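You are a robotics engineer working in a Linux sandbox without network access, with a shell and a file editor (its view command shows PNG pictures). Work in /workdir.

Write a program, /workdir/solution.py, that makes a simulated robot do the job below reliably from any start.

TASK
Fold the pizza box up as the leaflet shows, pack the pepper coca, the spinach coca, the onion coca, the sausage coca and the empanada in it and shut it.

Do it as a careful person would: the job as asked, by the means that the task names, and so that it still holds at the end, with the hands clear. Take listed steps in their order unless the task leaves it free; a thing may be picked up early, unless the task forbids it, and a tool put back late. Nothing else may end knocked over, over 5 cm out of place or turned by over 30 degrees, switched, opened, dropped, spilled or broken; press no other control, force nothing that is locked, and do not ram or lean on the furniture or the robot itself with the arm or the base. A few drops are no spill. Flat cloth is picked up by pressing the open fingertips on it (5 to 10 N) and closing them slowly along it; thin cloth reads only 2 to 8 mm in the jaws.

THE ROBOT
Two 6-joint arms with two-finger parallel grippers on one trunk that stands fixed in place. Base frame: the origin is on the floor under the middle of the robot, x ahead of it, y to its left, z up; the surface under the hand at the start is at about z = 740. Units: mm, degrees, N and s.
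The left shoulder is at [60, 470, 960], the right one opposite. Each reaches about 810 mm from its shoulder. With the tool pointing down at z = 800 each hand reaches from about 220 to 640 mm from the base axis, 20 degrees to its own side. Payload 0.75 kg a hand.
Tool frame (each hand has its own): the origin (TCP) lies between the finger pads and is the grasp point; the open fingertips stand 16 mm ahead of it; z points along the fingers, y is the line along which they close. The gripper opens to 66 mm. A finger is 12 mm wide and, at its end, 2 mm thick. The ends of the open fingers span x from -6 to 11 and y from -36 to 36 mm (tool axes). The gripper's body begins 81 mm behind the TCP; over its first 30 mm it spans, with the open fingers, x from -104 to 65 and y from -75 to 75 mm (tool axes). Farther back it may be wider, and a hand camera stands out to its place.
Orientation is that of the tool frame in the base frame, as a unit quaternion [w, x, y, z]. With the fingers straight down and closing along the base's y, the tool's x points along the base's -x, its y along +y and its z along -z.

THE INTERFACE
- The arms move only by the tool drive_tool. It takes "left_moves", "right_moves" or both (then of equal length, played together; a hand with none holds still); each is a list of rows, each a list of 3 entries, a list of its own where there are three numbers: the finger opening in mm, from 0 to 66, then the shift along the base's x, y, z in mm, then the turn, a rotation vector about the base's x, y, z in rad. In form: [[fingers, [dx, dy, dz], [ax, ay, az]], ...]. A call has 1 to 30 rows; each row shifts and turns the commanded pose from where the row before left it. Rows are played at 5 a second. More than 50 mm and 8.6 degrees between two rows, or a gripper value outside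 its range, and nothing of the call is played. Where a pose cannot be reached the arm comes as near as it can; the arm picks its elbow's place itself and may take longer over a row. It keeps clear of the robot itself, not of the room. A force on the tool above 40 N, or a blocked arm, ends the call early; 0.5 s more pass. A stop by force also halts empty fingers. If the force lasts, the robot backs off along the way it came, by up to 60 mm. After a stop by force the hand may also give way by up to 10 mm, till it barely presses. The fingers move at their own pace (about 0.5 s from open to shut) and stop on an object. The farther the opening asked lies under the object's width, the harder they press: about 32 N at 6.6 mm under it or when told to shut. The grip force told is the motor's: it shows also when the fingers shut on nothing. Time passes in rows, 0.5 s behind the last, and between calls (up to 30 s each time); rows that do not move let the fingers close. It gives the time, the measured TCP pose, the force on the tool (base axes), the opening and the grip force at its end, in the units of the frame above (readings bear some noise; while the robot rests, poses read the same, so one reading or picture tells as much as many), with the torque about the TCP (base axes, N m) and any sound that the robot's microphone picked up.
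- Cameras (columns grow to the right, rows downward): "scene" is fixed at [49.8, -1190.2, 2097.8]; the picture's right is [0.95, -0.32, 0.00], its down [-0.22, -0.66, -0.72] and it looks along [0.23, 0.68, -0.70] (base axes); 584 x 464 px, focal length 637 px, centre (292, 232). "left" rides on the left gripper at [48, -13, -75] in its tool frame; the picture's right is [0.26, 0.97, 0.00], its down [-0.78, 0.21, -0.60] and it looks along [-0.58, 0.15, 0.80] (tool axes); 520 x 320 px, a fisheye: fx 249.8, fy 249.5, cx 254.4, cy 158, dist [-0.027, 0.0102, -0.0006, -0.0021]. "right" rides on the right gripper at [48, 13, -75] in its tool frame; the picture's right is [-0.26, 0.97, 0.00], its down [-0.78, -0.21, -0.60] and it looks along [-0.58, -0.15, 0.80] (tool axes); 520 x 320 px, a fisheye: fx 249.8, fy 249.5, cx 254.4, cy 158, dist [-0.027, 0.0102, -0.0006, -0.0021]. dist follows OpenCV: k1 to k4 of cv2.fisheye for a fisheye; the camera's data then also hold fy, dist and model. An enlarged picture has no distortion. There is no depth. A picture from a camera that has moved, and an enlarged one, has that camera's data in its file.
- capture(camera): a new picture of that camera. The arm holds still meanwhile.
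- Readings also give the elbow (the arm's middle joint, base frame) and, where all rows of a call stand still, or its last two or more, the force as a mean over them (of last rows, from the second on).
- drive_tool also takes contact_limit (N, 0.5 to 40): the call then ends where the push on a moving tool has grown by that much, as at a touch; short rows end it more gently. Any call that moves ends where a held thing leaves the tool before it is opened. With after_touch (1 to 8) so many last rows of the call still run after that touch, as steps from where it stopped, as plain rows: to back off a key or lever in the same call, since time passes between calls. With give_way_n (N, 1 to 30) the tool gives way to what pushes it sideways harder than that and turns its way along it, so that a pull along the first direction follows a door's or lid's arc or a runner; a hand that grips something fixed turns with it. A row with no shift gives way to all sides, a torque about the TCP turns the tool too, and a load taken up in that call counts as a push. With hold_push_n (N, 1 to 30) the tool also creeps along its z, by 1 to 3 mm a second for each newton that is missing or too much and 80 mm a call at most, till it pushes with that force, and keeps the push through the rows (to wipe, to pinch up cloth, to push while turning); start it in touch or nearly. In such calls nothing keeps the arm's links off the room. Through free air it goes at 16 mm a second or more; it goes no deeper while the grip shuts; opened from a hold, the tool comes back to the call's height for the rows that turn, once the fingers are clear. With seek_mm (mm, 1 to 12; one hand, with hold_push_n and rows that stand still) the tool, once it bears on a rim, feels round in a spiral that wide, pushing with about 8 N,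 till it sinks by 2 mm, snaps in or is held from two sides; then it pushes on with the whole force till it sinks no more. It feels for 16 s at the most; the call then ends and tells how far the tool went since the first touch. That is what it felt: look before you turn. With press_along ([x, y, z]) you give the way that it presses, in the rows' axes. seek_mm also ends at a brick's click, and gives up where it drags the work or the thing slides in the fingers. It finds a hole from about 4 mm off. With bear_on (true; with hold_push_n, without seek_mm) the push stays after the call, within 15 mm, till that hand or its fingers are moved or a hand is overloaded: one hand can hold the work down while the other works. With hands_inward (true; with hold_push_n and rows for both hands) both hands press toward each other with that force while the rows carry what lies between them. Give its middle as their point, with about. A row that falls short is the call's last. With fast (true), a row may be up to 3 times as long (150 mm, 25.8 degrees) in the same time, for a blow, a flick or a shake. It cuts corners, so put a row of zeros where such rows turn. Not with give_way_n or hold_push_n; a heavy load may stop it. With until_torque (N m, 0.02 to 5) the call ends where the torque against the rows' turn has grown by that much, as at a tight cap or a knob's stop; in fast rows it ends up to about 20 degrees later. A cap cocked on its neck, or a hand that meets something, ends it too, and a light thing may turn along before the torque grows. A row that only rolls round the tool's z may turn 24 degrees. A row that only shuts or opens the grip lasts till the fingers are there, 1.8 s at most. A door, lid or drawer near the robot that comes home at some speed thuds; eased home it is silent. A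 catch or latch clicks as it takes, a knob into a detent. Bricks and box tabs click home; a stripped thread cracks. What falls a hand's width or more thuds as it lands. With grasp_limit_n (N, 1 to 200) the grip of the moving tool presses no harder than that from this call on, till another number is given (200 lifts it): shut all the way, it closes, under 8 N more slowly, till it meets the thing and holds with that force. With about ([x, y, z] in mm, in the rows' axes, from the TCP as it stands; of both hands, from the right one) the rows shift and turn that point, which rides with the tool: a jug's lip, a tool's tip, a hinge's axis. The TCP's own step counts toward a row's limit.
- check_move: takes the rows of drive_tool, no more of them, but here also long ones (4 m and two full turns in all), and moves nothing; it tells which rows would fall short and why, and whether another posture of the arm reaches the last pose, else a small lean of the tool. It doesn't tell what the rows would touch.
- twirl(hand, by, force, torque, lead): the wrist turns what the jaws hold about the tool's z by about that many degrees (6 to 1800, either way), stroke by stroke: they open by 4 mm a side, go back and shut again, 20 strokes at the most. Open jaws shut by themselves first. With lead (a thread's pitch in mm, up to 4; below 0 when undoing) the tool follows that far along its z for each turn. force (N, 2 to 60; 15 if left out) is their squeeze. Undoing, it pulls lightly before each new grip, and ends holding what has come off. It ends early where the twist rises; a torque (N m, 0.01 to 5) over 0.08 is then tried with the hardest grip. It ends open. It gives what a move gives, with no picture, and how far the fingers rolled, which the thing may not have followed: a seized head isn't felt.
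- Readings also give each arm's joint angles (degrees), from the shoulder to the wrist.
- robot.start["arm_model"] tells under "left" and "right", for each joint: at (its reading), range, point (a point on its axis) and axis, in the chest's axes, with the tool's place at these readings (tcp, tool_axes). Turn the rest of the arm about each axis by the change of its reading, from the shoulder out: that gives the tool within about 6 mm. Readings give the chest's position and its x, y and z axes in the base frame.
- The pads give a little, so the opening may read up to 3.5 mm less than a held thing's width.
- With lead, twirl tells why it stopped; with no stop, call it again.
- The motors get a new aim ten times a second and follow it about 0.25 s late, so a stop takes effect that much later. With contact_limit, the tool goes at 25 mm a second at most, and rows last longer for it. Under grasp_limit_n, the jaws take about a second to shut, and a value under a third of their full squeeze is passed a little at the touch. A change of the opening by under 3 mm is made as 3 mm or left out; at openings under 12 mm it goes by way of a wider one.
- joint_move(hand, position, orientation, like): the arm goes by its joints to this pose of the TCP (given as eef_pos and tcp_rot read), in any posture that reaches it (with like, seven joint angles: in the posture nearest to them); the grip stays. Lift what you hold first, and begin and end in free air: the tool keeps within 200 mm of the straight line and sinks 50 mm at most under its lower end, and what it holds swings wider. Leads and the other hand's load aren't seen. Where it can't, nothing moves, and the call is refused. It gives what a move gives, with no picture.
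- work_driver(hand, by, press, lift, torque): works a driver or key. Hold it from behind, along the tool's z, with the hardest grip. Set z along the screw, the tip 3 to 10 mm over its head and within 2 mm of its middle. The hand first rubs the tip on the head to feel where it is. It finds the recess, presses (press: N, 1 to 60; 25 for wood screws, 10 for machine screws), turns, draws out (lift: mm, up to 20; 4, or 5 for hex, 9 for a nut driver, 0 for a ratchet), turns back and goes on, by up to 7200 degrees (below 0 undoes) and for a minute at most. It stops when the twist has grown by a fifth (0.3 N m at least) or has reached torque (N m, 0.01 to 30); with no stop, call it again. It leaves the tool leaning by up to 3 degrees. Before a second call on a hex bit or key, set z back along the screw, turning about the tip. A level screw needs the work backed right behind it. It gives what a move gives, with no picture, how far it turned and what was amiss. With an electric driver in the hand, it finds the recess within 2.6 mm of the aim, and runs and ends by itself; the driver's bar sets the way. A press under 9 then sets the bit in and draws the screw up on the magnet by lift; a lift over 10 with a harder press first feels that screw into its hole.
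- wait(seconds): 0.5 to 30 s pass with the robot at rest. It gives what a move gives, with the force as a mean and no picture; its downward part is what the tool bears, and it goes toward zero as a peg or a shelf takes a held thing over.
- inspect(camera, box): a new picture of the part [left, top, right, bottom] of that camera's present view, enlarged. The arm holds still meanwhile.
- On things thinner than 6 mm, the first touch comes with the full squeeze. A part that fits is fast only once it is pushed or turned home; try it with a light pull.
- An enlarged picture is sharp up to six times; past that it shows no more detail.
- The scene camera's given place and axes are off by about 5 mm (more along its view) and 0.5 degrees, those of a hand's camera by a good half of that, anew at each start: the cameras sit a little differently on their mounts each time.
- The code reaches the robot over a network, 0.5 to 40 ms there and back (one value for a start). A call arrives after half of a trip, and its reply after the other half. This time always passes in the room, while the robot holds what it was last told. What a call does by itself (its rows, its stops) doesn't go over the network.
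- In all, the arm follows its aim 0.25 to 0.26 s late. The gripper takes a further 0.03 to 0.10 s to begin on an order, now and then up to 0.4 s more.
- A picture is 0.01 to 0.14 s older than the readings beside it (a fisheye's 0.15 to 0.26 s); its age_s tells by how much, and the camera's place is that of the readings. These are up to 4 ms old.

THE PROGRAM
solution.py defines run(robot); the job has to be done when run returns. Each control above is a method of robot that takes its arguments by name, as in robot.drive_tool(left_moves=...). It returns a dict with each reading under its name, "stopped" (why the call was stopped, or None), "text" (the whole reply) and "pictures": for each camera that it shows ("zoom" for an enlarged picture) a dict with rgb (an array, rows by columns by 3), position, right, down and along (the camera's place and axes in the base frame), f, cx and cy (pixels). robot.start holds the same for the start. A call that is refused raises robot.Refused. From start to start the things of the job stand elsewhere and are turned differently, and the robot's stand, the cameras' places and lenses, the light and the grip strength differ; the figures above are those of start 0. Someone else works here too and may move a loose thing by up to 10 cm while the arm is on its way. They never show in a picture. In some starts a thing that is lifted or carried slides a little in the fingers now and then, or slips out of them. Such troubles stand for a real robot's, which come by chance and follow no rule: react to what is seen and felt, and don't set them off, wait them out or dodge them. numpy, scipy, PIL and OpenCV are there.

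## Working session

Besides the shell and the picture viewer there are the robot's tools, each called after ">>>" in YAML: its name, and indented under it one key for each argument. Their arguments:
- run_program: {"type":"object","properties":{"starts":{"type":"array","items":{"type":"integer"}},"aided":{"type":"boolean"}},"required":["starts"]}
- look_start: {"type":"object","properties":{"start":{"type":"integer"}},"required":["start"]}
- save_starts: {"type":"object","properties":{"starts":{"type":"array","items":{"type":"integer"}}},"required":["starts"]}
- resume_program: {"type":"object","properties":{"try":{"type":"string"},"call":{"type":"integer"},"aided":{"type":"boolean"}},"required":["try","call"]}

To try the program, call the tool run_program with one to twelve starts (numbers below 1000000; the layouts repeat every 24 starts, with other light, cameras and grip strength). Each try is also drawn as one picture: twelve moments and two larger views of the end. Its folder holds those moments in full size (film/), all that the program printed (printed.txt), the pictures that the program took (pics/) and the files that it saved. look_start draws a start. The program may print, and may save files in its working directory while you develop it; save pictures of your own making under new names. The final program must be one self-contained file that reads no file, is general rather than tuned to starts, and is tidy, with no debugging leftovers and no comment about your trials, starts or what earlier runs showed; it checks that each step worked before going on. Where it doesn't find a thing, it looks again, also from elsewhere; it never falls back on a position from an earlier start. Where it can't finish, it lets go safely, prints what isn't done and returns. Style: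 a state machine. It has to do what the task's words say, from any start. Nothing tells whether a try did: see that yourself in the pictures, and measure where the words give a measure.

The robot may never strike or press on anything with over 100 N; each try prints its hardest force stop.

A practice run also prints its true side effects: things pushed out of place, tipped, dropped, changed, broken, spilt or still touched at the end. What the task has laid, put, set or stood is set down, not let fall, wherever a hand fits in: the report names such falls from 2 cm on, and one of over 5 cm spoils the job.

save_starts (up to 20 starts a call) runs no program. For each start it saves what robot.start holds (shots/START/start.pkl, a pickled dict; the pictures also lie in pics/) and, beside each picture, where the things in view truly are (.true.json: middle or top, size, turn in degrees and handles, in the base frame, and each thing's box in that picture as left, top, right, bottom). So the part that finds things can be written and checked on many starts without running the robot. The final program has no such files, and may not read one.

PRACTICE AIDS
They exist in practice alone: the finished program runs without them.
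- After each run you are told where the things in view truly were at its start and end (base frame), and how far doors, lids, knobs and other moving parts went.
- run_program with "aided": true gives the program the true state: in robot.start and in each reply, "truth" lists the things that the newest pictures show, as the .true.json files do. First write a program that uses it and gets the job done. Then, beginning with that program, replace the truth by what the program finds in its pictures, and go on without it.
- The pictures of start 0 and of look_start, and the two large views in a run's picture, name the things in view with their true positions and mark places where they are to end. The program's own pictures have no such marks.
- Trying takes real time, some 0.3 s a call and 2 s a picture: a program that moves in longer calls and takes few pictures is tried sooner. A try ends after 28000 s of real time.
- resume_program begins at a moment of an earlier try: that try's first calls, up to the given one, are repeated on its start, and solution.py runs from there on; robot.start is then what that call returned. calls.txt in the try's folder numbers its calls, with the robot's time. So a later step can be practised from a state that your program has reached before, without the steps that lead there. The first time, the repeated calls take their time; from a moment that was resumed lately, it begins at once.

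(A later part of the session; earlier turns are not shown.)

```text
start 106: the program ran to its end; ended at 1859 s after 722 calls; force stops 1, the hardest at 40 N; side effects: none; picture: runs/091_start106/film.png
truly, at the start (base frame, mm): pizza box middle [420.0, 111.0, 741.0], turned 172.0 degrees; pepper coca middle [567.0, 465.0, 760.0], turned 76.0 degrees; pizza box inside top [420.0, 109.0, 743.0], turned 172.0 degrees; spinach coca middle [483.0, 479.0, 760.0], turned 75.0 degrees; onion coca middle [400.0, 492.0, 760.0], turned 85.0 degrees; sausage coca middle [512.0, -373.0, 760.0], turned 73.0 degrees; empanada middle [431.0, -347.0, 760.0], turned 75.0 degrees; pizza box back wall middle [403.0, -5.0, 741.0], turned to -0.0 degrees (shut 90.0, open 0.0); pizza box lid middle [387.0, -116.0, 741.0], turned to 0.0 degrees (shut 90.0, open 0.0); pizza box right back ear middle [277.0, 14.0, 741.0], turned to 0.0 degrees (shut 90.0, open 0.0); pizza box right lid wing middle [271.0, -102.0, 741.0], turned to 0.0 degrees (shut 90.0, open 0.0); pizza box right front ear middle [311.0, 246.0, 741.0], turned to -0.0 degrees (shut 90.0, open 0.0); pizza box left lid wing middle [502.0, -136.0, 741.0], turned to 0.0 degrees (shut 90.0, open 0.0); pizza box left back ear middle [529.0, -23.0, 741.0], turned to 0.0 degrees (shut 90.0, open 0.0); pizza box lid flap middle [372.0, -222.0, 741.0], turned to 0.0 degrees (shut 90.0, open 0.0); pizza box right side middle [294.0, 129.0, 741.0], turned to 0.0 degrees (shut 90.0, open 0.0)
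truly, at the end (base frame, mm): pizza box middle [333.0, 122.0, 741.0], turned -179.0 degrees; pizza box inside top [333.0, 120.0, 743.0], turned -179.0 degrees; pizza box wall top middle [332.0, 210.0, 793.0], turned to 83.0 degrees (shut 90.0, open 0.0); serving board middle [483.0, 479.0, 745.0], turned 81.0 degrees; serving board middle [472.0, -360.0, 745.0], turned 72.0 degrees; pizza box front wall middle [332.0, 214.0, 767.0], turned to 89.5 degrees (shut 90.0, open 0.0); pizza box inner wall middle [332.0, 207.0, 768.0], turned to 96.1 degrees (shut 90.0, open 0.0); pizza box lid flap middle [332.0, 202.0, 765.0], turned to 85.4 degrees (shut 90.0, open 0.0); pizza box lid middle [333.0, 115.0, 789.0], turned to 94.4 degrees (shut 90.0, open 0.0); pizza box right side middle [232.0, 121.0, 767.0], turned to 91.4 degrees (shut 90.0, open 0.0); pizza box right lid wing middle [238.0, 116.0, 769.0], turned to 94.6 degrees (shut 90.0, open 0.0); pizza box left side middle [434.0, 123.0, 767.0], turned to 91.5 degrees (shut 90.0, open 0.0)
truly, parts that move: pizza box back wall turns from 90 (shut) to 0 (open) degrees: -0 at the start, -3.1 to 90.7 on the way, 87.8 at the end; pizza box lid turns from 90 (shut) to 0 (open) degrees: 0 at the start, -1.5 to 94.4 on the way, 94.4 at the end; pizza box right back ear turns from 90 (shut) to 0 (open) degrees: 0 at the start, -74.1 to 163.4 on the way, 91.3 at the end; pizza box right lid wing turns from 90 (shut) to 0 (open) degrees: 0 at the start, 0 to 158 on the way, 94.6 at the end; pizza box right front ear turns from 90 (shut) to 0 (open) degrees: -0 at the start, -73.7 to 162.2 on the way, 89.6 at the end; pizza box left lid wing turns from 90 (shut) to 0 (open) degrees: 0 at the start, 0 to 162.5 on the way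, 97.1 at the end; pizza box left back ear turns from 90 (shut) to 0 (open) degrees: 0 at the start, -73.6 to 162.6 on the way, 91.4 at the end; pizza box lid flap turns from 90 (shut) to 0 (open) degrees: 0 at the start, 0 to 116.2 on the way, 85.4 at the end

start 108: the program ran to its end; ended at 1760 s after 749 calls; force stops 2, the hardest at 40 N; side effects: none; picture: runs/091_start108/film.png
truly, at the start (base frame, mm): pizza box middle [473.0, 5.0, 742.0], turned -166.0 degrees; pepper coca middle [532.0, 271.0, 760.0], turned 85.0 degrees; pizza box inside top [473.0, 3.0, 743.0], turned -166.0 degrees; spinach coca middle [447.0, 270.0, 760.0], turned 84.0 degrees; onion coca middle [362.0, 270.0, 760.0], turned 94.0 degrees; sausage coca middle [672.0, -395.0, 760.0], turned 176.0 degrees; empanada middle [666.0, -480.0, 760.0], turned 179.0 degrees; pizza box right front ear middle [321.0, 87.0, 742.0], turned to -0.0 degrees (shut 90.0, open 0.0); pizza box right back ear middle [379.0, -140.0, 741.0], turned to 0.0 degrees (shut 90.0, open 0.0); pizza box front wall middle [444.0, 118.0, 742.0], turned to -0.0 degrees (shut 90.0, open 0.0); pizza box wall top middle [436.0, 146.0, 742.0], turned to 0.0 degrees (shut 90.0, open 0.0); pizza box inner wall middle [429.0, 174.0, 741.0], turned to 0.0 degrees (shut 90.0, open 0.0); pizza box right side middle [350.0, -27.0, 741.0], turned to 0.0 degrees (shut 90.0, open 0.0); pizza box right lid wing middle [418.0, -250.0, 741.0], turned to 0.0 degrees (shut 90.0, open 0.0); pizza box back wall middle [502.0, -109.0, 741.0], turned to 0.0 degrees (shut 90.0, open 0.0); serving board middle [447.0, 271.0, 745.0], turned 90.0 degrees
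truly, at the end (base frame, mm): pizza box middle [404.0, 53.0, 741.0], turned -179.0 degrees; pizza box inside top [404.0, 51.0, 743.0], turned -179.0 degrees; serving board middle [447.0, 274.0, 745.0], turned 91.0 degrees; pizza box wall top middle [402.0, 142.0, 793.0], turned to 81.4 degrees (shut 90.0, open 0.0); pizza box front wall middle [402.0, 145.0, 767.0], turned to 89.5 degrees (shut 90.0, open 0.0); pizza box inner wall middle [402.0, 138.0, 768.0], turned to 97.7 degrees (shut 90.0, open 0.0); pizza box lid flap middle [402.0, 133.0, 771.0], turned to 87.3 degrees (shut 90.0, open 0.0)
truly, parts that move: pizza box right front ear turns from 90 (shut) to 0 (open) degrees: -0 at the start, -60.7 to 162.7 on the way, 89.6 at the end; pizza box right back ear turns from 90 (shut) to 0 (open) degrees: 0 at the start, -60.6 to 162.3 on the way, 91.8 at the end; pizza box front wall turns from 90 (shut) to 0 (open) degrees: -0 at the start, -2.2 to 90.4 on the way, 89.5 at the end; pizza box wall top turns from 90 (shut) to 0 (open) degrees: 0 at the start, -0.3 to 96.9 on the way, 81.4 at the end; pizza box inner wall turns from 90 (shut) to 0 (open) degrees: 0 at the start, 0 to 109.5 on the way, 97.7 at the end; pizza box right side turns from 90 (shut) to 0 (open) degrees: 0 at the start, 0 to 155.3 on the way, 90.9 at the end; pizza box right lid wing turns from 90 (shut) to 0 (open) degrees: 0 at the start, 0 to 162.4 on the way, 97.3 at the end; pizza box back wall turns from 90 (shut) to 0 (open) degrees: 0 at the start, -0.7 to 90.7 on the way, 87.7 at the end

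start 109: the program ran to its end; ended at 1829 s after 729 calls; force stops 1, the hardest at 40 N; side effects: none; picture: runs/091_start109/film.png
truly, at the start (base frame, mm): pizza box middle [423.0, 181.0, 741.0], turned 160.0 degrees; pepper coca middle [443.0, 573.0, 760.0], turned -149.0 degrees; pizza box inside top [422.0, 180.0, 743.0], turned 160.0 degrees; spinach coca middle [492.0, 504.0, 760.0], turned -151.0 degrees; onion coca middle [542.0, 434.0, 760.0], turned -141.0 degrees; sausage coca middle [529.0, -320.0, 760.0], turned 106.0 degrees; empanada middle [447.0, -342.0, 760.0], turned 109.0 degrees; pizza box lid middle [345.0, -35.0, 741.0], turned to 0.0 degrees (shut 90.0, open 0.0); pizza box lid flap middle [309.0, -136.0, 741.0], turned to 0.0 degrees (shut 90.0, open 0.0); pizza box left lid wing middle [455.0, -77.0, 741.0], turned to 0.0 degrees (shut 90.0, open 0.0); pizza box back wall middle [383.0, 71.0, 741.0], turned to -0.0 degrees (shut 90.0, open 0.0); pizza box right lid wing middle [234.0, 1.0, 741.0], turned to 0.0 degrees (shut 90.0, open 0.0); pizza box left back ear middle [503.0, 29.0, 741.0], turned to 0.0 degrees (shut 90.0, open 0.0); pizza box right back ear middle [264.0, 114.0, 741.0], turned to 0.0 degrees (shut 90.0, open 0.0); pizza box inner wall middle [481.0, 346.0, 741.0], turned to -0.0 degrees (shut 90.0, open 0.0); pizza box wall top middle [472.0, 319.0, 741.0], turned to -0.0 degrees (shut 90.0, open 0.0)
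truly, at the end (base frame, mm): pizza box middle [347.0, 98.0, 741.0], turned -179.0 degrees; pizza box inside top [347.0, 96.0, 743.0], turned -179.0 degrees; serving board middle [492.0, 503.0, 745.0], turned -144.0 degrees; pizza box wall top middle [345.0, 186.0, 793.0], turned to 85.2 degrees (shut 90.0, open 0.0); serving board middle [488.0, -331.0, 745.0], turned 106.0 degrees; pizza box front wall middle [345.0, 189.0, 767.0], turned to 89.5 degrees (shut 90.0, open 0.0); pizza box inner wall middle [345.0, 182.0, 768.0], turned to 93.9 degrees (shut 90.0, open 0.0); pizza box lid flap middle [346.0, 178.0, 765.0], turned to 85.4 degrees (shut 90.0, open 0.0); pizza box lid middle [347.0, 91.0, 789.0], turned to 94.4 degrees (shut 90.0, open 0.0); pizza box right side middle [246.0, 96.0, 767.0], turned to 91.4 degrees (shut 90.0, open 0.0); pizza box right lid wing middle [253.0, 91.0, 769.0], turned to 96.8 degrees (shut 90.0, open 0.0); pizza box left side middle [448.0, 100.0, 767.0], turned to 91.5 degrees (shut 90.0, open 0.0)
truly, parts that move: pizza box lid turns from 90 (shut) to 0 (open) degrees: 0 at the start, -1.5 to 94.4 on the way, 94.4 at the end; pizza box lid flap turns from 90 (shut) to 0 (open) degrees: 0 at the start, -0.7 to 110.5 on the way, 85.4 at the end; pizza box left lid wing turns from 90 (shut) to 0 (open) degrees: 0 at the start, 0 to 164.2 on the way, 98 at the end; pizza box back wall turns from 90 (shut) to 0 (open) degrees: -0 at the start, -4.1 to 90.7 on the way, 87.8 at the end; pizza box right lid wing turns from 90 (shut) to 0 (open) degrees: 0 at the start, 0 to 161.8 on the way, 96.8 at the end; pizza box left back ear turns from 90 (shut) to 0 (open) degrees: 0 at the start, -69.6 to 162.5 on the way, 91.6 at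 the end; pizza box right back ear turns from 90 (shut) to 0 (open) degrees: 0 at the start, -73.1 to 160.9 on the way, 91.6 at the end; pizza box inner wall turns from 90 (shut) to 0 (open) degrees: -0 at the start, -0 to 109.4 on the way, 93.9 at the end

start 110: the program ran to its end; ended at 1727 s after 710 calls; force stops 0; side effects: none; picture: runs/091_start110/film.png
truly, at the start (base frame, mm): pizza box middle [464.0, -64.0, 741.0], turned 12.0 degrees; pepper coca middle [549.0, 326.0, 760.0], turned -46.0 degrees; pizza box inside top [464.0, -62.0, 743.0], turned 12.0 degrees; spinach coca middle [605.0, 390.0, 760.0], turned -47.0 degrees; onion coca middle [660.0, 454.0, 760.0], turned -37.0 degrees; sausage coca middle [555.0, -469.0, 760.0], turned -70.0 degrees; empanada middle [635.0, -441.0, 760.0], turned -67.0 degrees; pizza box left front ear middle [365.0, -205.0, 741.0], turned to -0.0 degrees (shut 90.0, open 0.0); pizza box left side middle [340.0, -90.0, 741.0], turned to 0.0 degrees (shut 90.0, open 0.0); pizza box front wall middle [489.0, -178.0, 741.0], turned to -0.0 degrees (shut 90.0, open 0.0); pizza box left lid wing middle [300.0, 139.0, 741.0], turned to 0.0 degrees (shut 90.0, open 0.0); pizza box wall top middle [495.0, -206.0, 741.0], turned to -0.0 degrees (shut 90.0, open 0.0); pizza box inner wall middle [501.0, -234.0, 741.0], turned to -0.0 degrees (shut 90.0, open 0.0); pizza box lid middle [415.0, 161.0, 741.0], turned to 0.0 degrees (shut 90.0, open 0.0); pizza box lid flap middle [392.0, 266.0, 741.0], turned to 0.0 degrees (shut 90.0, open 0.0); pizza box left back ear middle [315.0, 24.0, 741.0], turned to 0.0 degrees (shut 90.0, open 0.0)
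truly, at the end (base frame, mm): pizza box middle [331.0, -28.0, 741.0], turned -8.0 degrees; pizza box inside top [331.0, -26.0, 743.0], turned -8.0 degrees; pizza box wall top middle [318.0, -115.0, 793.0], turned to 81.6 degrees (shut 90.0, open 0.0); serving board middle [596.0, -455.0, 745.0], turned -71.0 degrees; pizza box front wall middle [318.0, -119.0, 767.0], turned to 89.5 degrees (shut 90.0, open 0.0); pizza box inner wall middle [319.0, -112.0, 768.0], turned to 97.5 degrees (shut 90.0, open 0.0); pizza box lid flap middle [319.0, -107.0, 765.0], turned to 85.4 degrees (shut 90.0, open 0.0); serving board middle [605.0, 390.0, 745.0], turned -41.0 degrees; pizza box left front ear middle [247.0, -105.0, 767.0], turned to 89.6 degrees (shut 90.0, open 0.0)
truly, parts that move: pizza box left front ear turns from 90 (shut) to 0 (open) degrees: -0 at the start, -77.9 to 163.9 on the way, 89.6 at the end; pizza box left side turns from 90 (shut) to 0 (open) degrees: 0 at the start, 0 to 160.7 on the way, 89.8 at the end; pizza box front wall turns from 90 (shut) to 0 (open) degrees: -0 at the start, -0.1 to 90.4 on the way, 89.5 at the end; pizza box left lid wing turns from 90 (shut) to 0 (open) degrees: 0 at the start, -0.1 to 169.3 on the way, 101.5 at the end; pizza box wall top turns from 90 (shut) to 0 (open) degrees: -0 at the start, -0.6 to 97.5 on the way, 81.6 at the end; pizza box inner wall turns from 90 (shut) to 0 (open) degrees: -0 at the start, -0 to 109.6 on the way, 97.5 at the end; pizza box lid turns from 90 (shut) to 0 (open) degrees: 0 at the start, -1.2 to 94.4 on the way, 94.4 at the end; pizza box lid flap turns from 90 (shut) to 0 (open) degrees: 0 at the start, 0 to 114.9 on the way, 85.4 at the end

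start 112: the program ran to its end; ended at 2074 s after 850 calls; force stops 0; side effects: none; picture: runs/091_start112/film.png
truly, at the start (base frame, mm): pizza box middle [369.0, 55.0, 741.0], turned -162.0 degrees; pepper coca middle [348.0, 520.0, 760.0], turned -163.0 degrees; pizza box inside top [369.0, 53.0, 743.0], turned -162.0 degrees; spinach coca middle [381.0, 441.0, 760.0], turned -164.0 degrees; onion coca middle [413.0, 363.0, 760.0], turned -154.0 degrees; sausage coca middle [372.0, -440.0, 760.0], turned -160.0 degrees; empanada middle [400.0, -520.0, 760.0], turned -157.0 degrees; pizza box right back ear middle [283.0, -95.0, 741.0], turned to 0.0 degrees (shut 90.0, open 0.0); pizza box back wall middle [404.0, -57.0, 741.0], turned to -0.0 degrees (shut 90.0, open 0.0); pizza box right lid wing middle [328.0, -202.0, 741.0], turned to 0.0 degrees (shut 90.0, open 0.0); pizza box lid middle [438.0, -164.0, 741.0], turned to 0.0 degrees (shut 90.0, open 0.0); pizza box left front ear middle [454.0, 205.0, 741.0], turned to -0.0 degrees (shut 90.0, open 0.0); pizza box right side middle [247.0, 16.0, 741.0], turned to 0.0 degrees (shut 90.0, open 0.0); pizza box inner wall middle [316.0, 221.0, 741.0], turned to -0.0 degrees (shut 90.0, open 0.0); pizza box wall top middle [324.0, 194.0, 741.0], turned to -0.0 degrees (shut 90.0, open 0.0); pizza box front wall middle [333.0, 167.0, 741.0], turned to -0.0 degrees (shut 90.0, open 0.0)
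truly, at the end (base frame, mm): pizza box middle [402.0, 60.0, 741.0], turned -172.0 degrees; pizza box inside top [403.0, 58.0, 743.0], turned -172.0 degrees; serving board middle [385.0, -479.0, 745.0], turned -161.0 degrees; serving board middle [381.0, 441.0, 745.0], turned -158.0 degrees; pizza box wall top middle [390.0, 148.0, 793.0], turned to 81.4 degrees (shut 90.0, open 0.0); pizza box front wall middle [390.0, 151.0, 767.0], turned to 89.5 degrees (shut 90.0, open 0.0); pizza box inner wall middle [391.0, 144.0, 768.0], turned to 97.7 degrees (shut 90.0, open 0.0); pizza box lid flap middle [392.0, 140.0, 765.0], turned to 85.9 degrees (shut 90.0, open 0.0)
truly, parts that move: pizza box right back ear turns from 90 (shut) to 0 (open) degrees: 0 at the start, -76.4 to 162.3 on the way, 95.4 at the end; pizza box back wall turns from 90 (shut) to 0 (open) degrees: -0 at the start, -3.5 to 90.7 on the way, 88.2 at the end; pizza box right lid wing turns from 90 (shut) to 0 (open) degrees: 0 at the start, 0 to 158.8 on the way, 94.5 at the end; pizza box lid turns from 90 (shut) to 0 (open) degrees: 0 at the start, -1.5 to 94 on the way, 94 at the end; pizza box left front ear turns from 90 (shut) to 0 (open) degrees: -0 at the start, -75.4 to 162.2 on the way, 89.6 at the end; pizza box right side turns from 90 (shut) to 0 (open) degrees: 0 at the start, 0 to 161.6 on the way, 91.5 at the end; pizza box inner wall turns from 90 (shut) to 0 (open) degrees: -0 at the start, -0.1 to 109.6 on the way, 97.7 at the end; pizza box wall top turns from 90 (shut) to 0 (open) degrees: -0 at the start, -0.3 to 98 on the way, 81.4 at the end
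```

```bash
cd /workdir; grep -H "STOP\|EXC\|STUCK\|2ND\|CRASH\|NOFIT\|HEARD.*\(thud\|crack\)" runs/091*/say.txt | sed 's/runs.091_start//; s/.say.txt//' | cut -c1-150; grep -h " end " runs/091*/say.txt; echo; tail -22 runs/091_start111/say.txt | cut -c1-150; tail -14 runs/091_start108/say.txt | cut -c1-150
```

```text
101:316 STOP roll:2056  row 2 (left): the held thing left
102:40 STOP   row 2 (left):  at 40 N (the readi
102:345 STOP   row 1 (right):  at 40 N (the read
106:38 STOP   row 2 (left):  at 40 N (the readi
106:136 NOFIT 136 look:1334<inspect<perform
106:631 EXC the empanada has been moved
107:52 STOP   row 2 (left):  at 40 N (the readi
107:67 STOP   row 2 (left):  at 40 N (the readi
107:398 STOP roll:2056  row 30 (left): the held thing lef
107:741 2ND LS:89>96(90) LFE:90>73(90)
108:63 STOP   row 2 (left):  at 40 N (the readi
108:77 STOP   row 2 (left):  at 40 N (the readi
108:302 STOP roll:2056  row 30 (left): the held thing lef
108:303 STOP roll:2056  row 3 (left): the held thing left
109:36 STOP   row 1 (left):  at 40 N (the readi
109:591 NOFIT 591 look:2426<carry
110:323 NOFIT 323 look:1334<sight<raise_wall
110:323 EXC the box is not where it was
110:573 EXC the onion coca is not where it was
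111:42 STOP   row 2 (left): the held thing left
111:494 EXC the pepper coca has been moved
111:498 NOFIT 498 look:1334<inspect<recover
111:607 NOFIT 607 look:1334<inspect<perform
98:15 NOFIT 1 fit_blank:792<survey
98:73 NOFIT 73 look:1334<inspect<perform
98:77 NOFIT 77 look:1334<sight
98:77 EXC the box is not where it was
98:107 STOP   row 1 (right):  at 40 N (the read
98:274 STOP   row 21 (left): the arm was blocke
98:679 EXC the empanada is not in the fingers
98:693 EXC the empanada is not in the fingers
98:719 NOFIT 719 look:1334<inspect<perform
99:33 STOP   row 16 (right):  at 40 N (the rea
99:106 STOP   row 2 (left):  at 40 N (the readi
99:722 2ND LS:90>95(90) LFE:90>74(90)
732 end 05:12 real 3164s cpu 108s sim 1835s
733 end 05:12 real 3007s cpu 92s sim 1798s
722 end 05:12 real 3167s cpu 101s sim 1859s
747 end 05:13 real 3334s cpu 99s sim 1884s
749 end 05:13 real 3064s cpu 115s sim 1760s
729 end 05:12 real 3143s cpu 110s sim 1829s
710 end 05:12 real 3016s cpu 115s sim 1727s
674 end 05:09 real 2985s cpu 91s sim 1683s
850 end 05:17 real 3329s cpu 135s sim 2074s
712 end 05:12 real 3286s cpu 95s sim 1830s
66 SHORT  right end (1 is at the shoulder); short by 9.0 mm and 1.0 degrees)
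803 end 05:16 real 3504s cpu 152s sim 2001s
733 end 05:13 real 3297s cpu 113s sim 1816s

468 raise_lid>raise_lid 429 92 169 BW=21 err[-5 -6 -1]
468 raise_lid>pack 429 92 169  err[-5 -6 -1]
468 pack>find_foods 429 92 169  err[-5 -6 -1]
476 find_foods>pack 429 92 169  err[-5 -6 -1]
489 pack>pack 401 21 173  err[-4 -5 -1]
494 EXC the pepper coca has been moved
498 NOFIT 498 look:1334<inspect<recover
500 recover>pack 402 20 173  err[-3 -6 -1]
521 pack>pack 401 21 173  err[-4 -5 -1]
543 pack>pack 400 21 173  err[-5 -5 -1]
565 pack>pack 400 21 173  err[-5 -5 -1]
586 pack>pack 399 23 174  err[-6 -3  0]
607 NOFIT 607 look:1334<inspect<perform
610 pack>pack 402 20 173  err[-3 -6 -1]
610 pack>check_tray 402 20 173  err[-3 -6 -1]
613 check_tray>shut 402 20 173  err[-3 -6 -1]
615 shut>shut 402 20 173  err[-3 -6 -1]
667 shut>shut 399 26 173 BW=88 L=92(94) LF=85 RBE=90 LBE=90 err[-4 -6 -1]
667 shut>check_lid 399 26 173  err[-4 -6 -1]
673 check_lid>finish 399 27 173  err[-4 -5 -1]
674 finish>None 399 27 173  err[-4 -5 -1]
674 end 05:09 real 2985s cpu 91s sim 1683s
614 pack>pack 404 41 181 WT=84~2(81)
634 pack>pack 404 41 181 WT=84~2(81)
655 pack>pack 403 40 181 WT=84~2(81)
676 pack>pack 404 41 181 WT=84~2(81)
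676 pack>find_foods 404 41 181 WT=84~2(81)
696 find_foods>pack 404 41 181 WT=84~2(81)
696 pack>check_tray 404 41 181 WT=84~2(81)
698 check_tray>shut 404 41 181 WT=84~2(81)
700 shut>shut 404 41 181 WT=84~2(81)
743 shut>shut 402 50 181 BW=87 L=93 LF=85(87) RBE=90(92) LBE=90(92) err[-2 -3  0]
743 shut>check_lid 402 50 181  err[-2 -3  0]
748 check_lid>finish 402 50 181  err[-2 -3  0]
749 finish>None 402 50 181  err[-2 -3  0]
749 end 05:13 real 3064s cpu 115s sim 1760s
```

```bash
cd /workdir; cat src/i_pack.py; cat dev/q8.py; cat dev/q19.py; python3 dev/q19.py 091_start111 091_start108
```

```text
# ---------------------------------------------------------------- packing

class Pack(Skill):
    """Take a food lightly, by its long sides where the arm can, and bring it to a place (u, v, yaw) in the tray.

    It comes down where it has room on all sides, and closes up to its neighbours just above the floor.
    """
    SQUEEZE, ABOVE_BASE = 3.5, 4.0

    def __init__(self, rig, food, place):
        super().__init__(rig)
        self.food, self.others = food, rig.packed_but(food.name)
        self.place = roomiest(place, self.others, SNUG_FLOOR, 6)
        self.landing = roomiest(self.place, self.others, WHOLE_FLOOR, 11)
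        self.is_cramped = length(placed(rig.box, card_points(self.angles, LID_CHAIN))[:, :2] - food.place[:2]).min() < 50
        self.wary = True

    def ways(self):
        neighbours = self.others + free_places(self.others + [self.place])
        lying = [placed(planar(place, THICKNESS), FOOD_POINTS) for place in self.others]
        things = cKDTree(np.vstack([card_points(self.angles, ("base",) + LID_CHAIN)] + lying))
        for heading, turned, tipped in product(range(0, 360, 90), range(0, 360, 90), range(-32, 33, 8)):
            self.setup(heading, turned, tipped)
            hands = hand_parts(self.outline()[0], self.span) + hand_parts(self.outline()[1], self.span + 8)
            hands += hand_parts(inverse(self.rig.box) @ self.picking(), self.opening)
            gap = min(things.query(np.vstack(hands), distance_upper_bound=8)[0].min(), 8)
            if gap > 3 and clearance(self.place + turned * Z, neighbours) > min(clearance(self.place, neighbours) - 1, 3):
                yield abs(tipped) / 70 + (heading % 180) / 300 + (turned % 180) / 900 + (8 - gap) / 15, heading, turned, tipped

    def setup(self, heading, turned, tipped):
        self.span = FOOD_SIZE[int(heading % 180 == 0)]
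        self.opening = self.span + 8 if self.is_cramped else OPEN
        self.grasp = tip_at(Z * (4 + 5 * abs(sin(tipped))), leaning(turn(Z, heading)[:, 0], tipped))
        self.lying = planar(np.array([self.landing, self.place]) + turned * Z, THICKNESS + self.ABOVE_BASE)

    def picking(self):
        return self.food.pose @ self.grasp

    def outline(self):
        return self.lying @ self.grasp

    @cached_property
    def picks(self):
        """For each way, the pose that takes the food."""
        return np.reshape([self.setup(*settings) or self.picking() for settings in self.table[0]], (-1, 1, 4, 4))

    def ratings(self, arm, boxes):
        clear = self.rig.comfort(arm, pose(45 * Z) @ self.picks) + 0.2
        upright = np.maximum(1 - 1.4 * self.table[1], 0.02)
        return np.minimum(super().ratings(arm, boxes), np.min([arm.ease(self.picks), clear, upright], 0))

    def run(self):
        self.rig.park(self.arm.other)
        self.aim_at_food()
        self.take()
        taken = self.arm.aim
        try:
            self.carry()
            self.lower()
        except Stopped:
            if self.has_food():
                self.put_back(taken)
            raise
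        self.rig.set_down.add(self.food.name)
        self.let_go()

    def aim_at_food(self):
        """Look at the food from ever closer, and stay with it while it has hardly moved."""
        rig, arm, name = self.rig, self.arm, self.food.name
        rig.fly(arm, shifted(self.picking(), 85 * Z + 15 * self.picking()[:3, 0]))
        for closer in (True, False):
            picture = rig.picture(arm)
            camera = self.tracker.camera(picture)
            found = find_foods(picture, camera, self.food.pose[:3, 3], 140).get(name)
            found = found and measure_food(picture, camera, found)
            if not found or found.score < LIKELY:
                del rig.foods[name]
                raise Stopped(f"the {name} is not where it was")
            level = min(rig.floors(found), key=lambda level: abs(level - found.z - 1))
            moved = found.place - self.food.place
            moved[2] = wrapped(2 * moved[2]) / 2
            rig.foods[name] = self.food = found._replace(place=self.food.place + moved, z=np.clip(found.z, level - 3, level + 2))
            if length(moved) > (30 if closer else 12):
                raise Stopped(f"the {name} has been moved")
            arm.glide(Step(shifted(self.picking(), (42 if closer else 24) * Z), OPEN if closer else self.opening), pace=15)

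    def has_food(self):
        return -14 < self.arm.width - self.span < 3

    def take(self):
        arm = self.arm
        arm.move(Step(self.picking()), STILL, pace=8)
        self.rig.set_down.discard(self.food.name)
        arm.move(Step(width=0), STILL, STILL, STILL, grasp_limit_n=self.SQUEEZE)
        for _ in range(4):
            width = arm.width
            arm.move(STILL, STILL)
            if abs(arm.width - width) < 0.5:
                break
        if not self.has_food():
            raise Stopped(f"the {self.food.name} is not in the fingers")
        self.hold_as(self.food)

    def hold_as(self, food):
        """Take in where the food is in the fingers, which centre it and line it up between them."""
        off, closing = (inverse(food.pose) @ self.arm.pose - self.grasp)[:3, 3], self.grasp[:3, 1]
        self.grasp = shifted(self.grasp, off - closing * (off @ closing))

    def held(self):
        """Where the food in the fingers should be now."""
        T = self.arm.pose @ inverse(self.grasp)
        return self.food._replace(place=np.r_[T[:2, 3], bearing(T[1, 0], T[0, 0])], z=T[2, 3])

    def bring_over(self, T, height):
        arm, over = self.arm, shifted(T, height * Z)
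        arm.move(*arm.route(over, None, self.rig.safe_height((arm.aim, over)) - 8), pace=25, free=True, laden=True)

    def carry(self):
        """Bring the food low over its place, and look there at it and at the box."""
        rig, arm = self.rig, self.arm
        del rig.foods[self.food.name]
        arm.move(Step(shifted(arm.aim, 10 * Z)), Step(shifted(arm.aim, 45 * Z)), pace=15, laden=True)
        self.bring_over(rig.box @ self.outline()[0], 68)
        self.tracker.loosen(2.5, 1)
        if not self.look():
            self.bring_over(rig.box @ self.outline()[0], 140)
            self.tracker.loosen(40, 8)
            if not self.look() and self.wary:
                raise Stopped("the box is not where it was")

    def look(self):
        """See how the food sits in the fingers. Tells whether the box was found too."""
        picture = self.rig.picture(self.arm)
        if not self.has_food():
            raise Stopped(f"the {self.food.name} has slipped out")
        seen = measure_food(picture, self.tracker.camera(picture), self.held())
        if seen.score > LIKELY - 0.1:
            self.hold_as(seen._replace(z=min(seen.z, self.held().z)))
        picture.hide(self.tracker.camera(picture), [placed(self.held().pose, FOOD_POINTS)])
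        return self.tracker.fit_box(picture)

    def lower(self):
        arm, (landing, placing) = self.arm, self.rig.box @ self.outline()
        self.bring_over(landing, 68)
        arm.move(Step(shifted(landing, 24 * Z)), pace=12, free=True, laden=True)
        arm.move(Step(shifted(landing, 22 * Z)), Step(landing), STILL, pace=7, laden=True)
        if length(difference(arm.pose, landing)[:3]) > 9:
            raise Stopped(f"the {self.food.name} has not got to its place")
        if length(difference(arm.pose, placing)[:2]) > 2:
            arm.move(Step(placing), STILL, STILL, pace=2, laden=True)

    def put_back(self, taken):
        self.arm.move(Step(shifted(self.arm.aim, 20 * Z), 0), pace=10, laden=True)
        self.bring_over(taken, 45)
        self.arm.move(Step(shifted(taken, 3 * Z)), STILL, pace=7, laden=True)
        self.let_go()

    def let_go(self):
        arm = self.arm
        arm.move(Step(width=self.span + 8), STILL, STILL)
        arm.glide(Step(shifted(arm.aim, 25 * Z)), Step(shifted(arm.aim, 70 * Z)), pace=15)
        arm.glide(Step(shifted(arm.aim, 40 * Z + 20 * arm.aim[:3, 0]), OPEN))
exec(open('/workdir/dev/ld.py').read())
L,K=load(sys.argv[1]); a,b=int(sys.argv[2]),int(sys.argv[3]); prev={}
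for l in L:
    if not a<=l['n']<=b: continue
    bx=l['truth'][0]; out=[]
    for n,t in l['foods'].items():
        p=placed(inverse(planar(bx[:3])),t['centre']); s=f"{n[:3]}{p.round().astype(int)} y{wrapped(2*(t['yaw']-bx[2]))/2:.0f} t{t['tilt']} z{t['foot_top_z']} {t['size']}"
        if s!=prev.get(n): out.append(s); prev[n]=s
    if out: print(l['n'],l['where'][:30],' | '.join(out).replace('  ',' '))
"where the foods lay in the tray before shutting"
exec(open('/workdir/dev/ld.py').read())
for r in sys.argv[1:]:
    r=r.split('/')[-1]; L,K=load(r); last={}; M=pickle.load(open(rdir(r)+'/marks.pkl','rb')); ns=[k for k in sorted(M) if M[k][0]=='shut']
    if not ns: continue
    for l in L:
        if l['n']>ns[0]: break
        b=l['truth'][0]
        for n,t in l['foods'].items(): last[n]=(placed(inverse(planar(b[:3])),t['centre']),wrapped(2*(t['yaw']-b[2]))/2)
        A=l['truth'][1]
    P=M[ns[0]][1]['food'][1]
    print(r[2:].replace('_start',' '),' '.join(f"{n[:2]} {p[0]:.0f},{p[1]:.0f}({P[n][0]-p[0]:+.0f},{P[n][1]-p[1]:+.0f})" for n,(p,y) in last.items()),'W',*[round(A.get(w,0)) for w in WINGS])
1 111 pe -2,-30(+0,+0) sp 50,-27(+2,-0) on -52,-29(+0,-0) sa 39,32(+1,+0) em -37,34(+4,+1) W 96 95
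1 108 pe 2,-30(+1,+2) sp 57,-30(+0,+1) on -51,-28(-1,+3) sa -31,50(-0,+3) em 37,41(+4,-2) W 97 97
```

```bash
cd /workdir; python3 dev/q8.py 091_start111 476 674 | cut -c1-260; cat runs/091_start111/printed.txt | head; ls runs/091_start111
```

```text
476 picture:1325<look_for_foods<fi pep[ 21 -382  20] y-72 t0 z[750.0, 770.0] [56.0, 46.0, 20.0] | spi[ 99 -348  20] y-73 t0 z[750.0, 770.0] [56.0, 46.0, 20.0] | oni[ 177 -315  20] y-63 t0 z[750.0, 770.0] [56.0, 46.0, 20.0] | sau[-312 434  20] y-69 t0 z[750.0, 
483 take:1675 pep[ 20 -382  20] y-72 t0 z[750.0, 770.0] [56.0, 46.0, 20.0] | spi[ 98 -348  20] y-73 t0 z[750.0, 770.0] [56.0, 46.0, 20.0] | oni[ 176 -315  20] y-63 t0 z[750.0, 770.0] [56.0, 46.0, 20.0] | sau[-313 434  20] y-69 t0 z[750.0, 770.0] [56.0, 46.0, 2
484  pep[ -27 -457  20] y-76 t0 z[750.0, 770.0] [56.0, 46.0, 20.0] | spi[ 53 -429  20] y-77 t0 z[750.0, 770.0] [56.0, 46.0, 20.0] | oni[ 134 -401  20] y-67 t0 z[750.0, 770.0] [56.0, 46.0, 20.0] | sau[-302 380  20] y-73 t0 z[750.0, 770.0] [56.0, 46.0, 20.0] | e
493 aim_at_food:2371 pep[  2 -454  20] y-76 t0 z[750.0, 770.0] [56.0, 46.0, 20.0]
507 take:2378 spi[ 52 -430  16] y-77 t0 z[745.0, 766.0] [56.0, 46.0, 20.0]
508 take:2380 pep[  1 -453  20] y-77 t0 z[750.0, 770.0] [56.0, 46.0, 20.0] | spi[ 40 -431  15] y-77 t1 z[745.0, 765.0] [56.0, 46.0, 20.0] | oni[ 133 -401  20] y-67 t0 z[750.0, 770.0] [56.0, 46.0, 20.0]
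509 take:2383 spi[ 40 -431  15] y-77 t0 z[745.0, 765.0] [56.0, 46.0, 20.0]
510 carry:2408 pep[  3 -453  59] y-76 t0 z[789.0, 809.0] [56.0, 46.0, 20.0] | spi[ 44 -430  16] y-76 t0 z[746.0, 766.0] [56.0, 46.0, 20.0]
511 bring_over:2402<carry pep[  4 -148  81] y-37 t1 z[811.0, 832.0] [56.0, 46.0, 20.0] | spi[ 44 -430  16] y-76 t0 z[746.0, 767.0] [56.0, 46.0, 20.0]
512 bring_over:2402<carry pep[ -3 -30 79] y-90 t1 z[809.0, 830.0] [56.0, 46.0, 20.0]
514 bring_over:2402<lower pep[ 0 -27 89] y89 t1 z[819.0, 840.0] [56.0, 46.0, 20.0]
515 lower:2431 pep[ -1 -29 44] y-90 t1 z[773.0, 795.0] [56.0, 46.0, 20.0]
516 lower:2432 pep[ 0 -30 20] y-90 t1 z[750.0, 770.0] [56.0, 46.0, 20.0]
517 let_go:2446 pep[ 0 -30 13] y-90 t0 z[743.0, 763.0] [56.0, 46.0, 20.0]
529 take:2380 spi[ 43 -430  16] y-75 t0 z[746.0, 767.0] [56.0, 46.0, 20.0]
531 carry:2408 spi[ 45 -431  60] y-75 t0 z[790.0, 810.0] [56.0, 46.0, 20.0]
532 bring_over:2402<carry spi[ 55 -199  81] y-67 t2 z[810.0, 832.0] [56.0, 46.0, 20.0]
533 bring_over:2402<carry spi[ 57 -29 79] y-1 t1 z[808.0, 830.0] [56.0, 46.0, 20.0]
535 bring_over:2402<lower spi[ 58 -23 90] y0 t0 z[819.0, 840.0] [56.0, 46.0, 20.0]
536 lower:2431 spi[ 57 -22 47] y0 t0 z[776.0, 797.0] [56.0, 46.0, 20.0]
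537 lower:2432 spi[ 57 -24 21] y-1 t0 z[751.0, 771.0] [56.0, 46.0, 20.0]
538 lower:2436 pep[ -2 -30 13] y89 t0 z[743.0, 763.0] [56.0, 46.0, 20.0] | spi[ 49 -26 21] y-1 t1 z[751.0, 771.0] [56.0, 46.0, 20.0]
539 let_go:2446 spi[ 50 -26 10] y-1 t0 z[739.0, 760.0] [56.0, 46.0, 20.0]
540 let_go:2447 spi[ 50 -27 10] y-1 t0 z[739.0, 760.0] [56.0, 46.0, 20.0]
551 take:2380 oni[ 135 -401  20] y-69 t0 z[750.0, 770.0] [56.0, 46.0, 20.0]
553 carry:2408 oni[ 133 -400  67] y-69 t0 z[797.0, 817.0] [56.0, 46.0, 20.0]
554 bring_over:2402<carry oni[ 49 -230  78] y-32 t13 z[802.0, 834.0] [56.0, 46.0, 20.0]
555 bring_over:2402<carry oni[-60 -32 71] y0 t1 z[801.0, 821.0] [56.0, 46.0, 20.0]
557 bring_over:2402<lower oni[-62 -27 83] y0 t0 z[813.0, 834.0] [56.0, 46.0, 20.0]
558 lower:2431 oni[-61 -29 40] y0 t0 z[770.0, 790.0] [56.0, 46.0, 20.0]
559 lower:2432 oni[-58 -29 14] y0 t1 z[743.0, 765.0] [56.0, 46.0, 20.0]
560 lower:2436 oni[-52 -29 13] y0 t0 z[743.0, 763.0] [56.0, 46.0, 20.0]
573 take:2380 sau[-303 381  20] y-72 t0 z[750.0, 770.0] [56.0, 46.0, 20.0]
575 carry:2408 sau[-301 381  61] y-73 t1 z[791.0, 812.0] [56.0, 46.0, 20.0]
576 bring_over:2402<carry sau[ 35 40 122] y-1 t3 z[851.0, 874.0] [56.0, 46.0, 20.0]
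577 bring_over:2402<carry sau[34 40 88] y-1 t3 z[816.0, 839.0] [56.0, 46.0, 20.0]
579 bring_over:2402<lower sau[37 34 86] y0 t1 z[815.0, 836.0] [56.0, 46.0, 20.0]
580 lower:2431 sau[37 32 51] y0 t1 z[780.0, 802.0] [56.0, 46.0, 20.0]
581 lower:2432 sau[39 32 23] y0 t1 z[753.0, 773.0] [56.0, 46.0, 20.0]
582 let_go:2446 sau[39 32 13] y0 t0 z[743.0, 763.0] [56.0, 46.0, 20.0]
594 take:2380 emp[-221 405  20] y-71 t0 z[750.0, 770.0] [56.0, 46.0, 20.0]
596 carry:2408 emp[-220 406  61] y-71 t0 z[790.0, 811.0] [56.0, 46.0, 20.0]
597 bring_over:2402<carry emp[-92 157 161] y-24 t3 z[890.0, 913.0] [56.0, 46.0, 20.0]
598 bring_over:2402<carry emp[-34 38 81] y-90 t3 z[809.0, 832.0] [56.0, 46.0, 20.0]
600 bring_over:2402<lower emp[-35 39 73] y89 t1 z[802.0, 824.0] [56.0, 46.0, 20.0]
601 lower:2431 emp[-33 35 52] y-90 t0 z[781.0, 802.0] [56.0, 46.0, 20.0]
602 lower:2432 emp[-37 34 25] y89 t0 z[755.0, 775.0] [56.0, 46.0, 20.0]
604 let_go:2446 emp[-37 34 13] y89 t0 z[743.0, 763.0] [56.0, 46.0, 20.0]
620 take:2154 spi[ 49 -27  9] y-1 t0 z[739.0, 760.0] [56.0, 46.0, 20.0]
624  spi[ 49 -27 10] y-1 t0 z[740.0, 760.0] [56.0, 46.0, 20.0]
625  spi[ 49 -27  9] y-1 t0 z[739.0, 760.0] [56.0, 46.0, 20.0]
626 take:2194 pep[ -1 -30 13] y-90 t0 z[743.0, 763.0] [56.0, 46.0, 20.0] | spi[ 50 -26 10] y0 t0 z[739.0, 760.0] [56.0, 46.0, 20.0] | oni[-53 -29 13] y1 t0 z[743.0, 763.0] [56.0, 46.0, 20.0] | sau[38 33 13] y1 t0 z[743.0, 763.0] [56.0, 46.0, 20.0] | emp[-37 34
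627 take:2196 oni[-53 -29 13] y0 t0 z[743.0, 763.0] [56.0, 46.0, 20.0]
628 picture:1325<look<take oni[-53 -30 13] y0 t0 z[743.0, 763.0] [56.0, 46.0, 20.0]
629 hover:1548<take emp[-36 34 13] y-90 t0 z[743.0, 763.0] [56.0, 46.0, 20.0]
630 take:2203 pep[ -1 -31 13] y-90 t0 z[743.0, 763.0] [56.0, 46.0, 20.0] | sau[38 32 13] y1 t0 z[743.0, 763.0] [56.0, 46.0, 20.0]
633  pep[ -1 -30 13] y-90 t0 z[743.0, 763.0] [56.0, 46.0, 20.0] | oni[-53 -29 13] y0 t0 z[743.0, 763.0] [56.0, 46.0, 20.0] | sau[38 33 13] y1 t0 z[743.0, 763.0] [56.0, 46.0, 20.0] | emp[-37 35 13] y-90 t0 z[743.0, 763.0] [56.0, 46.0, 20.0]
634  pep[ 0 -30 13] y89 t0 z[743.0, 763.0] [56.0, 46.0, 20.0] | spi[ 51 -26 10] y-1 t0 z[739.0, 760.0] [56.0, 46.0, 20.0] | oni[-52 -29 13] y0 t0 z[743.0, 763.0] [56.0, 46.0, 20.0] | sau[39 33 13] y1 t0 z[743.0, 763.0] [56.0, 46.0, 20.0] | emp[-35 34 13] y-90 
635  pep[ -1 -30 13] y-90 t0 z[743.0, 763.0] [56.0, 46.0, 20.0] | spi[ 50 -26 10] y0 t0 z[739.0, 760.0] [56.0, 46.0, 20.0] | sau[38 33 13] y1 t0 z[743.0, 763.0] [56.0, 46.0, 20.0] | emp[-36 34 13] y-90 t0 z[743.0, 763.0] [56.0, 46.0, 20.0]
636  pep[ -1 -31 13] y-90 t0 z[743.0, 763.0] [56.0, 46.0, 20.0] | spi[ 51 -27  9] y0 t0 z[739.0, 759.0] [56.0, 46.0, 20.0] | oni[-52 -30 13] y0 t0 z[743.0, 763.0] [56.0, 46.0, 20.0]
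637  pep[ 0 -30 13] y-90 t0 z[743.0, 763.0] [56.0, 46.0, 20.0] | spi[ 51 -26  9] y0 t0 z[739.0, 760.0] [56.0, 46.0, 20.0] | oni[-52 -29 13] y0 t0 z[743.0, 763.0] [56.0, 46.0, 20.0] | sau[39 33 13] y1 t0 z[743.0, 763.0] [56.0, 46.0, 20.0]
640  oni[-52 -30 13] y0 t0 z[743.0, 763.0] [56.0, 46.0, 20.0]
641  pep[ -1 -31 13] y-90 t0 z[743.0, 763.0] [56.0, 46.0, 20.0] | spi[ 50 -27 10] y0 t0 z[739.0, 760.0] [56.0, 46.0, 20.0] | oni[-53 -30 13] y0 t0 z[743.0, 763.0] [56.0, 46.0, 20.0] | sau[38 33 13] y1 t0 z[743.0, 763.0] [56.0, 46.0, 20.0] | emp[-37 34 13] y-90
642  pep[ 0 -30 13] y-90 t0 z[743.0, 763.0] [56.0, 46.0, 20.0] | spi[ 51 -26 10] y0 t0 z[739.0, 760.0] [56.0, 46.0, 20.0] | oni[-52 -29 13] y1 t0 z[743.0, 763.0] [56.0, 46.0, 20.0] | emp[-36 34 13] y-90 t0 z[743.0, 763.0] [56.0, 46.0, 20.0]
643  spi[ 51 -26  9] y0 t0 z[739.0, 760.0] [56.0, 46.0, 20.0] | sau[39 33 13] y1 t0 z[743.0, 763.0] [56.0, 46.0, 20.0]
644  pep[ -1 -30 13] y89 t0 z[743.0, 763.0] [56.0, 46.0, 20.0] | spi[ 50 -27  9] y-1 t0 z[739.0, 760.0] [56.0, 46.0, 20.0] | oni[-52 -28 13] y0 t0 z[743.0, 763.0] [56.0, 46.0, 20.0] | sau[40 32 13] y0 t0 z[743.0, 763.0] [56.0, 46.0, 20.0] | emp[-36 34 13] y89 
646  spi[ 50 -27 10] y-1 t0 z[739.0, 760.0] [56.0, 46.0, 20.0] | oni[-52 -29 13] y0 t0 z[743.0, 763.0] [56.0, 46.0, 20.0] | sau[39 32 13] y0 t0 z[743.0, 763.0] [56.0, 46.0, 20.0]
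649  spi[ 50 -27  9] y-1 t0 z[739.0, 760.0] [56.0, 46.0, 20.0]
651 wait:1295 pep[ -2 -30 13] y89 t0 z[743.0, 763.0] [56.0, 46.0, 20.0] | sau[39 33 13] y0 t0 z[743.0, 763.0] [56.0, 46.0, 20.0] | emp[-37 34 13] y89 t0 z[743.0, 763.0] [56.0, 46.0, 20.0]
652 lift_off:1600<let_go spi[ 49 -27 10] y-1 t0 z[739.0, 760.0] [56.0, 46.0, 20.0]
                                                                                                                                                                                                                                                                                                                                                                                                                                                                                                                                                                                                                                                                                                                                                                                                                                                                                                                                                                                                                                                                                                                                                                                                                                                                                                                                                                                                                                                                                                                                                                                                                                                                                                                                                                    
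calls.txt
film
film.png
log.pkl
marks.pkl
pics
printed.txt
say.txt
solution.py
```

```bash
cd /workdir; python3 dev/tr.py 091_start108 728 743 BW,L,LF,RLW,LLW,RW | cut -c1-200;  python3 dev/tr.py 091_start109 706 722 BW,L,LF | cut -c1-200
```

```text
728 t1690 box 405 44 -179 BW=91 LF=108 L=80 |l [3 -55 69] miss[-3 -1 2] ff[0 2 -5] F[-3 -1 4] w49 G3 |r [-4 96 38] miss[4 1 0] ff[0 -2 0] F[2 3 1] w45 G0
729 t1691 box 404 44 -179 BW=91 LF=106 L=83 |l [3 -57 61] miss[-3 -1 3] ff[0 2 -6] F[-1 1 4] w50 G4 |r [-3 96 38] miss[3 1 0] ff[0 -2 0] F[3 4 3] w45 G0
730 t1692 box 403 53 -179 BW=88 LF=91 L=87 |l [5 -67 65] miss[-5 0 5] ff[0 0 -6] F[5 -5 2] w66 G0 |r [-2 96 37] miss[2 1 0] ff[0 0 0] F[0 -1 0] w45 G0
731 t1693 box 403 53 -179 BW=88 LF=89 L=90 |l [5 -68 58] miss[-5 0 5] ff[0 0 -6] F[0 1 3] w66 G0
732 t1694 box 403 53 -179 BW=88 LF=87 L=92 |l [4 -68 54] miss[-4 0 3] ff[0 0 -6] F[2 0 8] w66 G0
733 t1695 box 403 53 -179 BW=88 LF=87 L=92 |l [4 -68 53] miss[-4 0 -1] ff[0 0 -6] F[2 -1 14] w66 G1
734 t1696 box 403 53 -179 BW=88 LF=87 L=92 |l [4 -68 53] miss[-4 0 -1] ff[0 0 -10] F[1 2 20] w66 G1
735 wait:1295 t1726 box 404 53 -179 BW=88 LF=87 L=92
736 lift_off:1600 t1728 box 404 53 -179 BW=88 LF=87 L=92
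737 t1730 box 404 53 -179 BW=88 LF=87 L=92
706 t1757 box 348 96 -179 L=72 LF=105 BW=90 |l [0 -51 92] miss[0 0 -1] ff[0 4 -2] F[3 -9 3] w49 G2 |r [-3 96 39] miss[3 2 -1] ff[0 -4 0] F[0 6 1] w45 G0
707 t1758 box 348 96 -179 L=75 LF=108 BW=90 |l [1 -51 85] miss[-1 -2 -2] ff[0 3 -3] F[-1 -3 3] w48 G2 |r [-3 96 39] miss[3 2 -1] ff[0 -3 0] F[2 6 1] w45 G0
708 t1759 box 348 96 -179 L=77 LF=104 BW=90 |l [1 -53 79] miss[-1 -1 -1] ff[0 3 -4] F[-1 -4 4] w48 G2 |r [-3 96 39] miss[3 2 -1] ff[0 -3 0] F[2 6 2] w45 G0
709 t1760 box 348 96 -179 L=80 LF=100 BW=90 |l [1 -56 71] miss[-1 0 0] ff[0 2 -5] F[-2 -3 4] w49 G4 |r [-3 96 39] miss[3 2 -1] ff[0 -2 0] F[2 5 4] w45 G0
710 t1761 box 348 96 -179 L=83 LF=98 BW=90 |l [1 -57 65] miss[-1 -1 0] ff[0 2 -6] F[-3 0 3] w49 G4 |r [-2 95 39] miss[2 2 -1] ff[0 -2 0] F[1 4 3] w45 G0
711 t1762 box 347 97 -179 L=86 LF=92 BW=88 |l [4 -69 67] miss[-4 2 3] ff[0 0 -6] F[4 -4 1] w66 G0 |r [0 95 38] miss[0 2 0] ff[0 0 0] F[1 1 1] w45 G0
712 t1763 box 347 97 -179 L=89 LF=90 BW=87 |l [3 -68 62] miss[-3 0 1] ff[0 0 -6] F[0 1 3] w66 G0
713 t1764 box 347 97 -179 L=92 LF=88 BW=88 |l [3 -69 55] miss[-3 0 1] ff[0 0 -6] F[0 1 4] w66 G0
714 t1764 box 347 97 -179 L=94 LF=86 BW=88 |l [3 -69 51] miss[-3 0 1] ff[0 0 -6] F[-1 2 3] w66 G0
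715 t1765 box 347 97 -179 L=94 LF=86 BW=88 |l [4 -69 50] miss[-4 1 2] ff[0 0 -10] F[-1 2 8] w66 G0
716 wait:1295 t1796 box 347 98 -179 L=94 LF=85 BW=88
717 lift_off:1600 t1797 box 347 98 -179 L=94 LF=85 BW=88
718 t1799 box 347 98 -179 L=94 LF=85 BW=88
```

```bash
cd /workdir; python3 dev/q8.py 091_start98 670 735 | grep -o "^[0-9]* [^ ]*\|emp\[[^|]*" | tr '\n' ' ' | sed 's/\[56.0, 46.0, 20.0\]/\n/g' | cut -c1-200; python3 dev/tr.py 091_start98 675 680 BW | cut -c1-170;  python3 dev/tr.py 091_start98 688 694 BW | cut -c1-170; tail -22 runs/091_start98/say.txt | head -16
```

```text
670 picture:1325<look<inspect emp[147 515 20] y76 t0 z[750.0, 770.0] 
 680 let_go:2502<recover emp[148 514 20] y76 t0 z[750.0, 770.0] 
 694 let_go:2502<recover emp[149 514 20] y76 t0 z[750.0, 770.0] 
 708 carry:2408 emp[149 513 67] y77 t0 z[797.0, 817.0] 
 709 bring_over:2402<carry emp[ 26 185 158] y-44 t16 z[880.0, 917.0] 
 710 bring_over:2402<carry emp[-33 42 78] y-90 t2 z[806.0, 829.0] 
 712 bring_over:2402<lower emp[-36 39 91] y-89 t1 z[821.0, 841.0] 
 713 lower:2431 emp[-35 41 49] y-90 t1 z[778.0, 799.0] 
 714 lower:2432 emp[-31 41 15] y-90 t1 z[744.0, 765.0] 
 715 lower:2436 emp[-31 40 15] y-90 t1 z[744.0, 765.0] 
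 716 let_go:2446 emp[-31 40 13] y-90 t0 z[743.0, 763.0] 
 
676 aim_at_food:2371 t1734 box 366 81 -175 |r [153 516 38] miss[0 0 0] ff[0 0 0] F[1 -1 2] w66 G0
677 take:2378 t1736 box 366 81 -175 |r [156 517 13] miss[-3 -1 0] ff[0 0 0] F[5 -1 14] w65 G0
678 take:2380 t1742 box 366 81 -175 |r [154 517 13] miss[-1 -1 0] ff[0 0 0] F[1 1 12] w57 G2
679 take:2383 t1743 box 366 81 -175 |r [154 517 13] miss[-1 -1 0] ff[0 0 0] F[0 1 14] w57 G3
680 let_go:2502 t1744 box 366 81 -175 |r [154 517 13] miss[-1 -1 0] ff[0 0 0] F[2 1 12] w65 G0
688 aim_at_food:2371 t1763 box 366 81 -175 |r [155 512 57] miss[0 0 0] ff[0 0 0] F[-2 -1 2] w66 G0
690 aim_at_food:2371 t1766 box 366 81 -175 |r [154 516 37] miss[0 0 0] ff[0 0 0] F[-1 -1 3] w66 G0
691 take:2378 t1767 box 366 81 -175 |r [156 518 13] miss[-1 -1 -1] ff[0 0 0] F[5 2 13] w66 G0
692 take:2380 t1773 box 366 81 -175 |r [154 518 13] miss[0 -1 -1] ff[0 0 0] F[4 1 15] w53 G3
693 take:2383 t1774 box 366 81 -175 |r [154 518 13] miss[0 -1 -1] ff[0 0 0] F[3 1 15] w53 G2
694 let_go:2502 t1775 box 366 81 -175 |r [153 518 13] miss[1 -1 -1] ff[0 0 0] F[0 1 13] w66 G0
526 pack>find_foods 367 88 186  err[1 7 1]
586 find_foods>pack 367 88 186  err[1 7 1]
606 pack>pack 367 88 186  err[1 7 1]
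627 pack>pack 366 89 186  err[0 8 1]
649 pack>pack 367 88 186  err[1 7 1]
671 pack>pack 368 88 186  err[2 7 1]
679 EXC the empanada is not in the fingers
685 recover>pack 368 87 186  err[2 6 1]
693 EXC the empanada is not in the fingers
699 recover>pack 367 87 186  err[1 6 1]
719 NOFIT 719 look:1334<inspect<perform
723 pack>pack 370 88 186  err[4 7 1]
723 pack>find_foods 370 88 186  err[4 7 1]
741 find_foods>pack 370 88 186  err[4 7 1]
741 pack>check_tray 370 88 186  err[4 7 1]
743 check_tray>shut 370 88 186  err[4 7 1]
```

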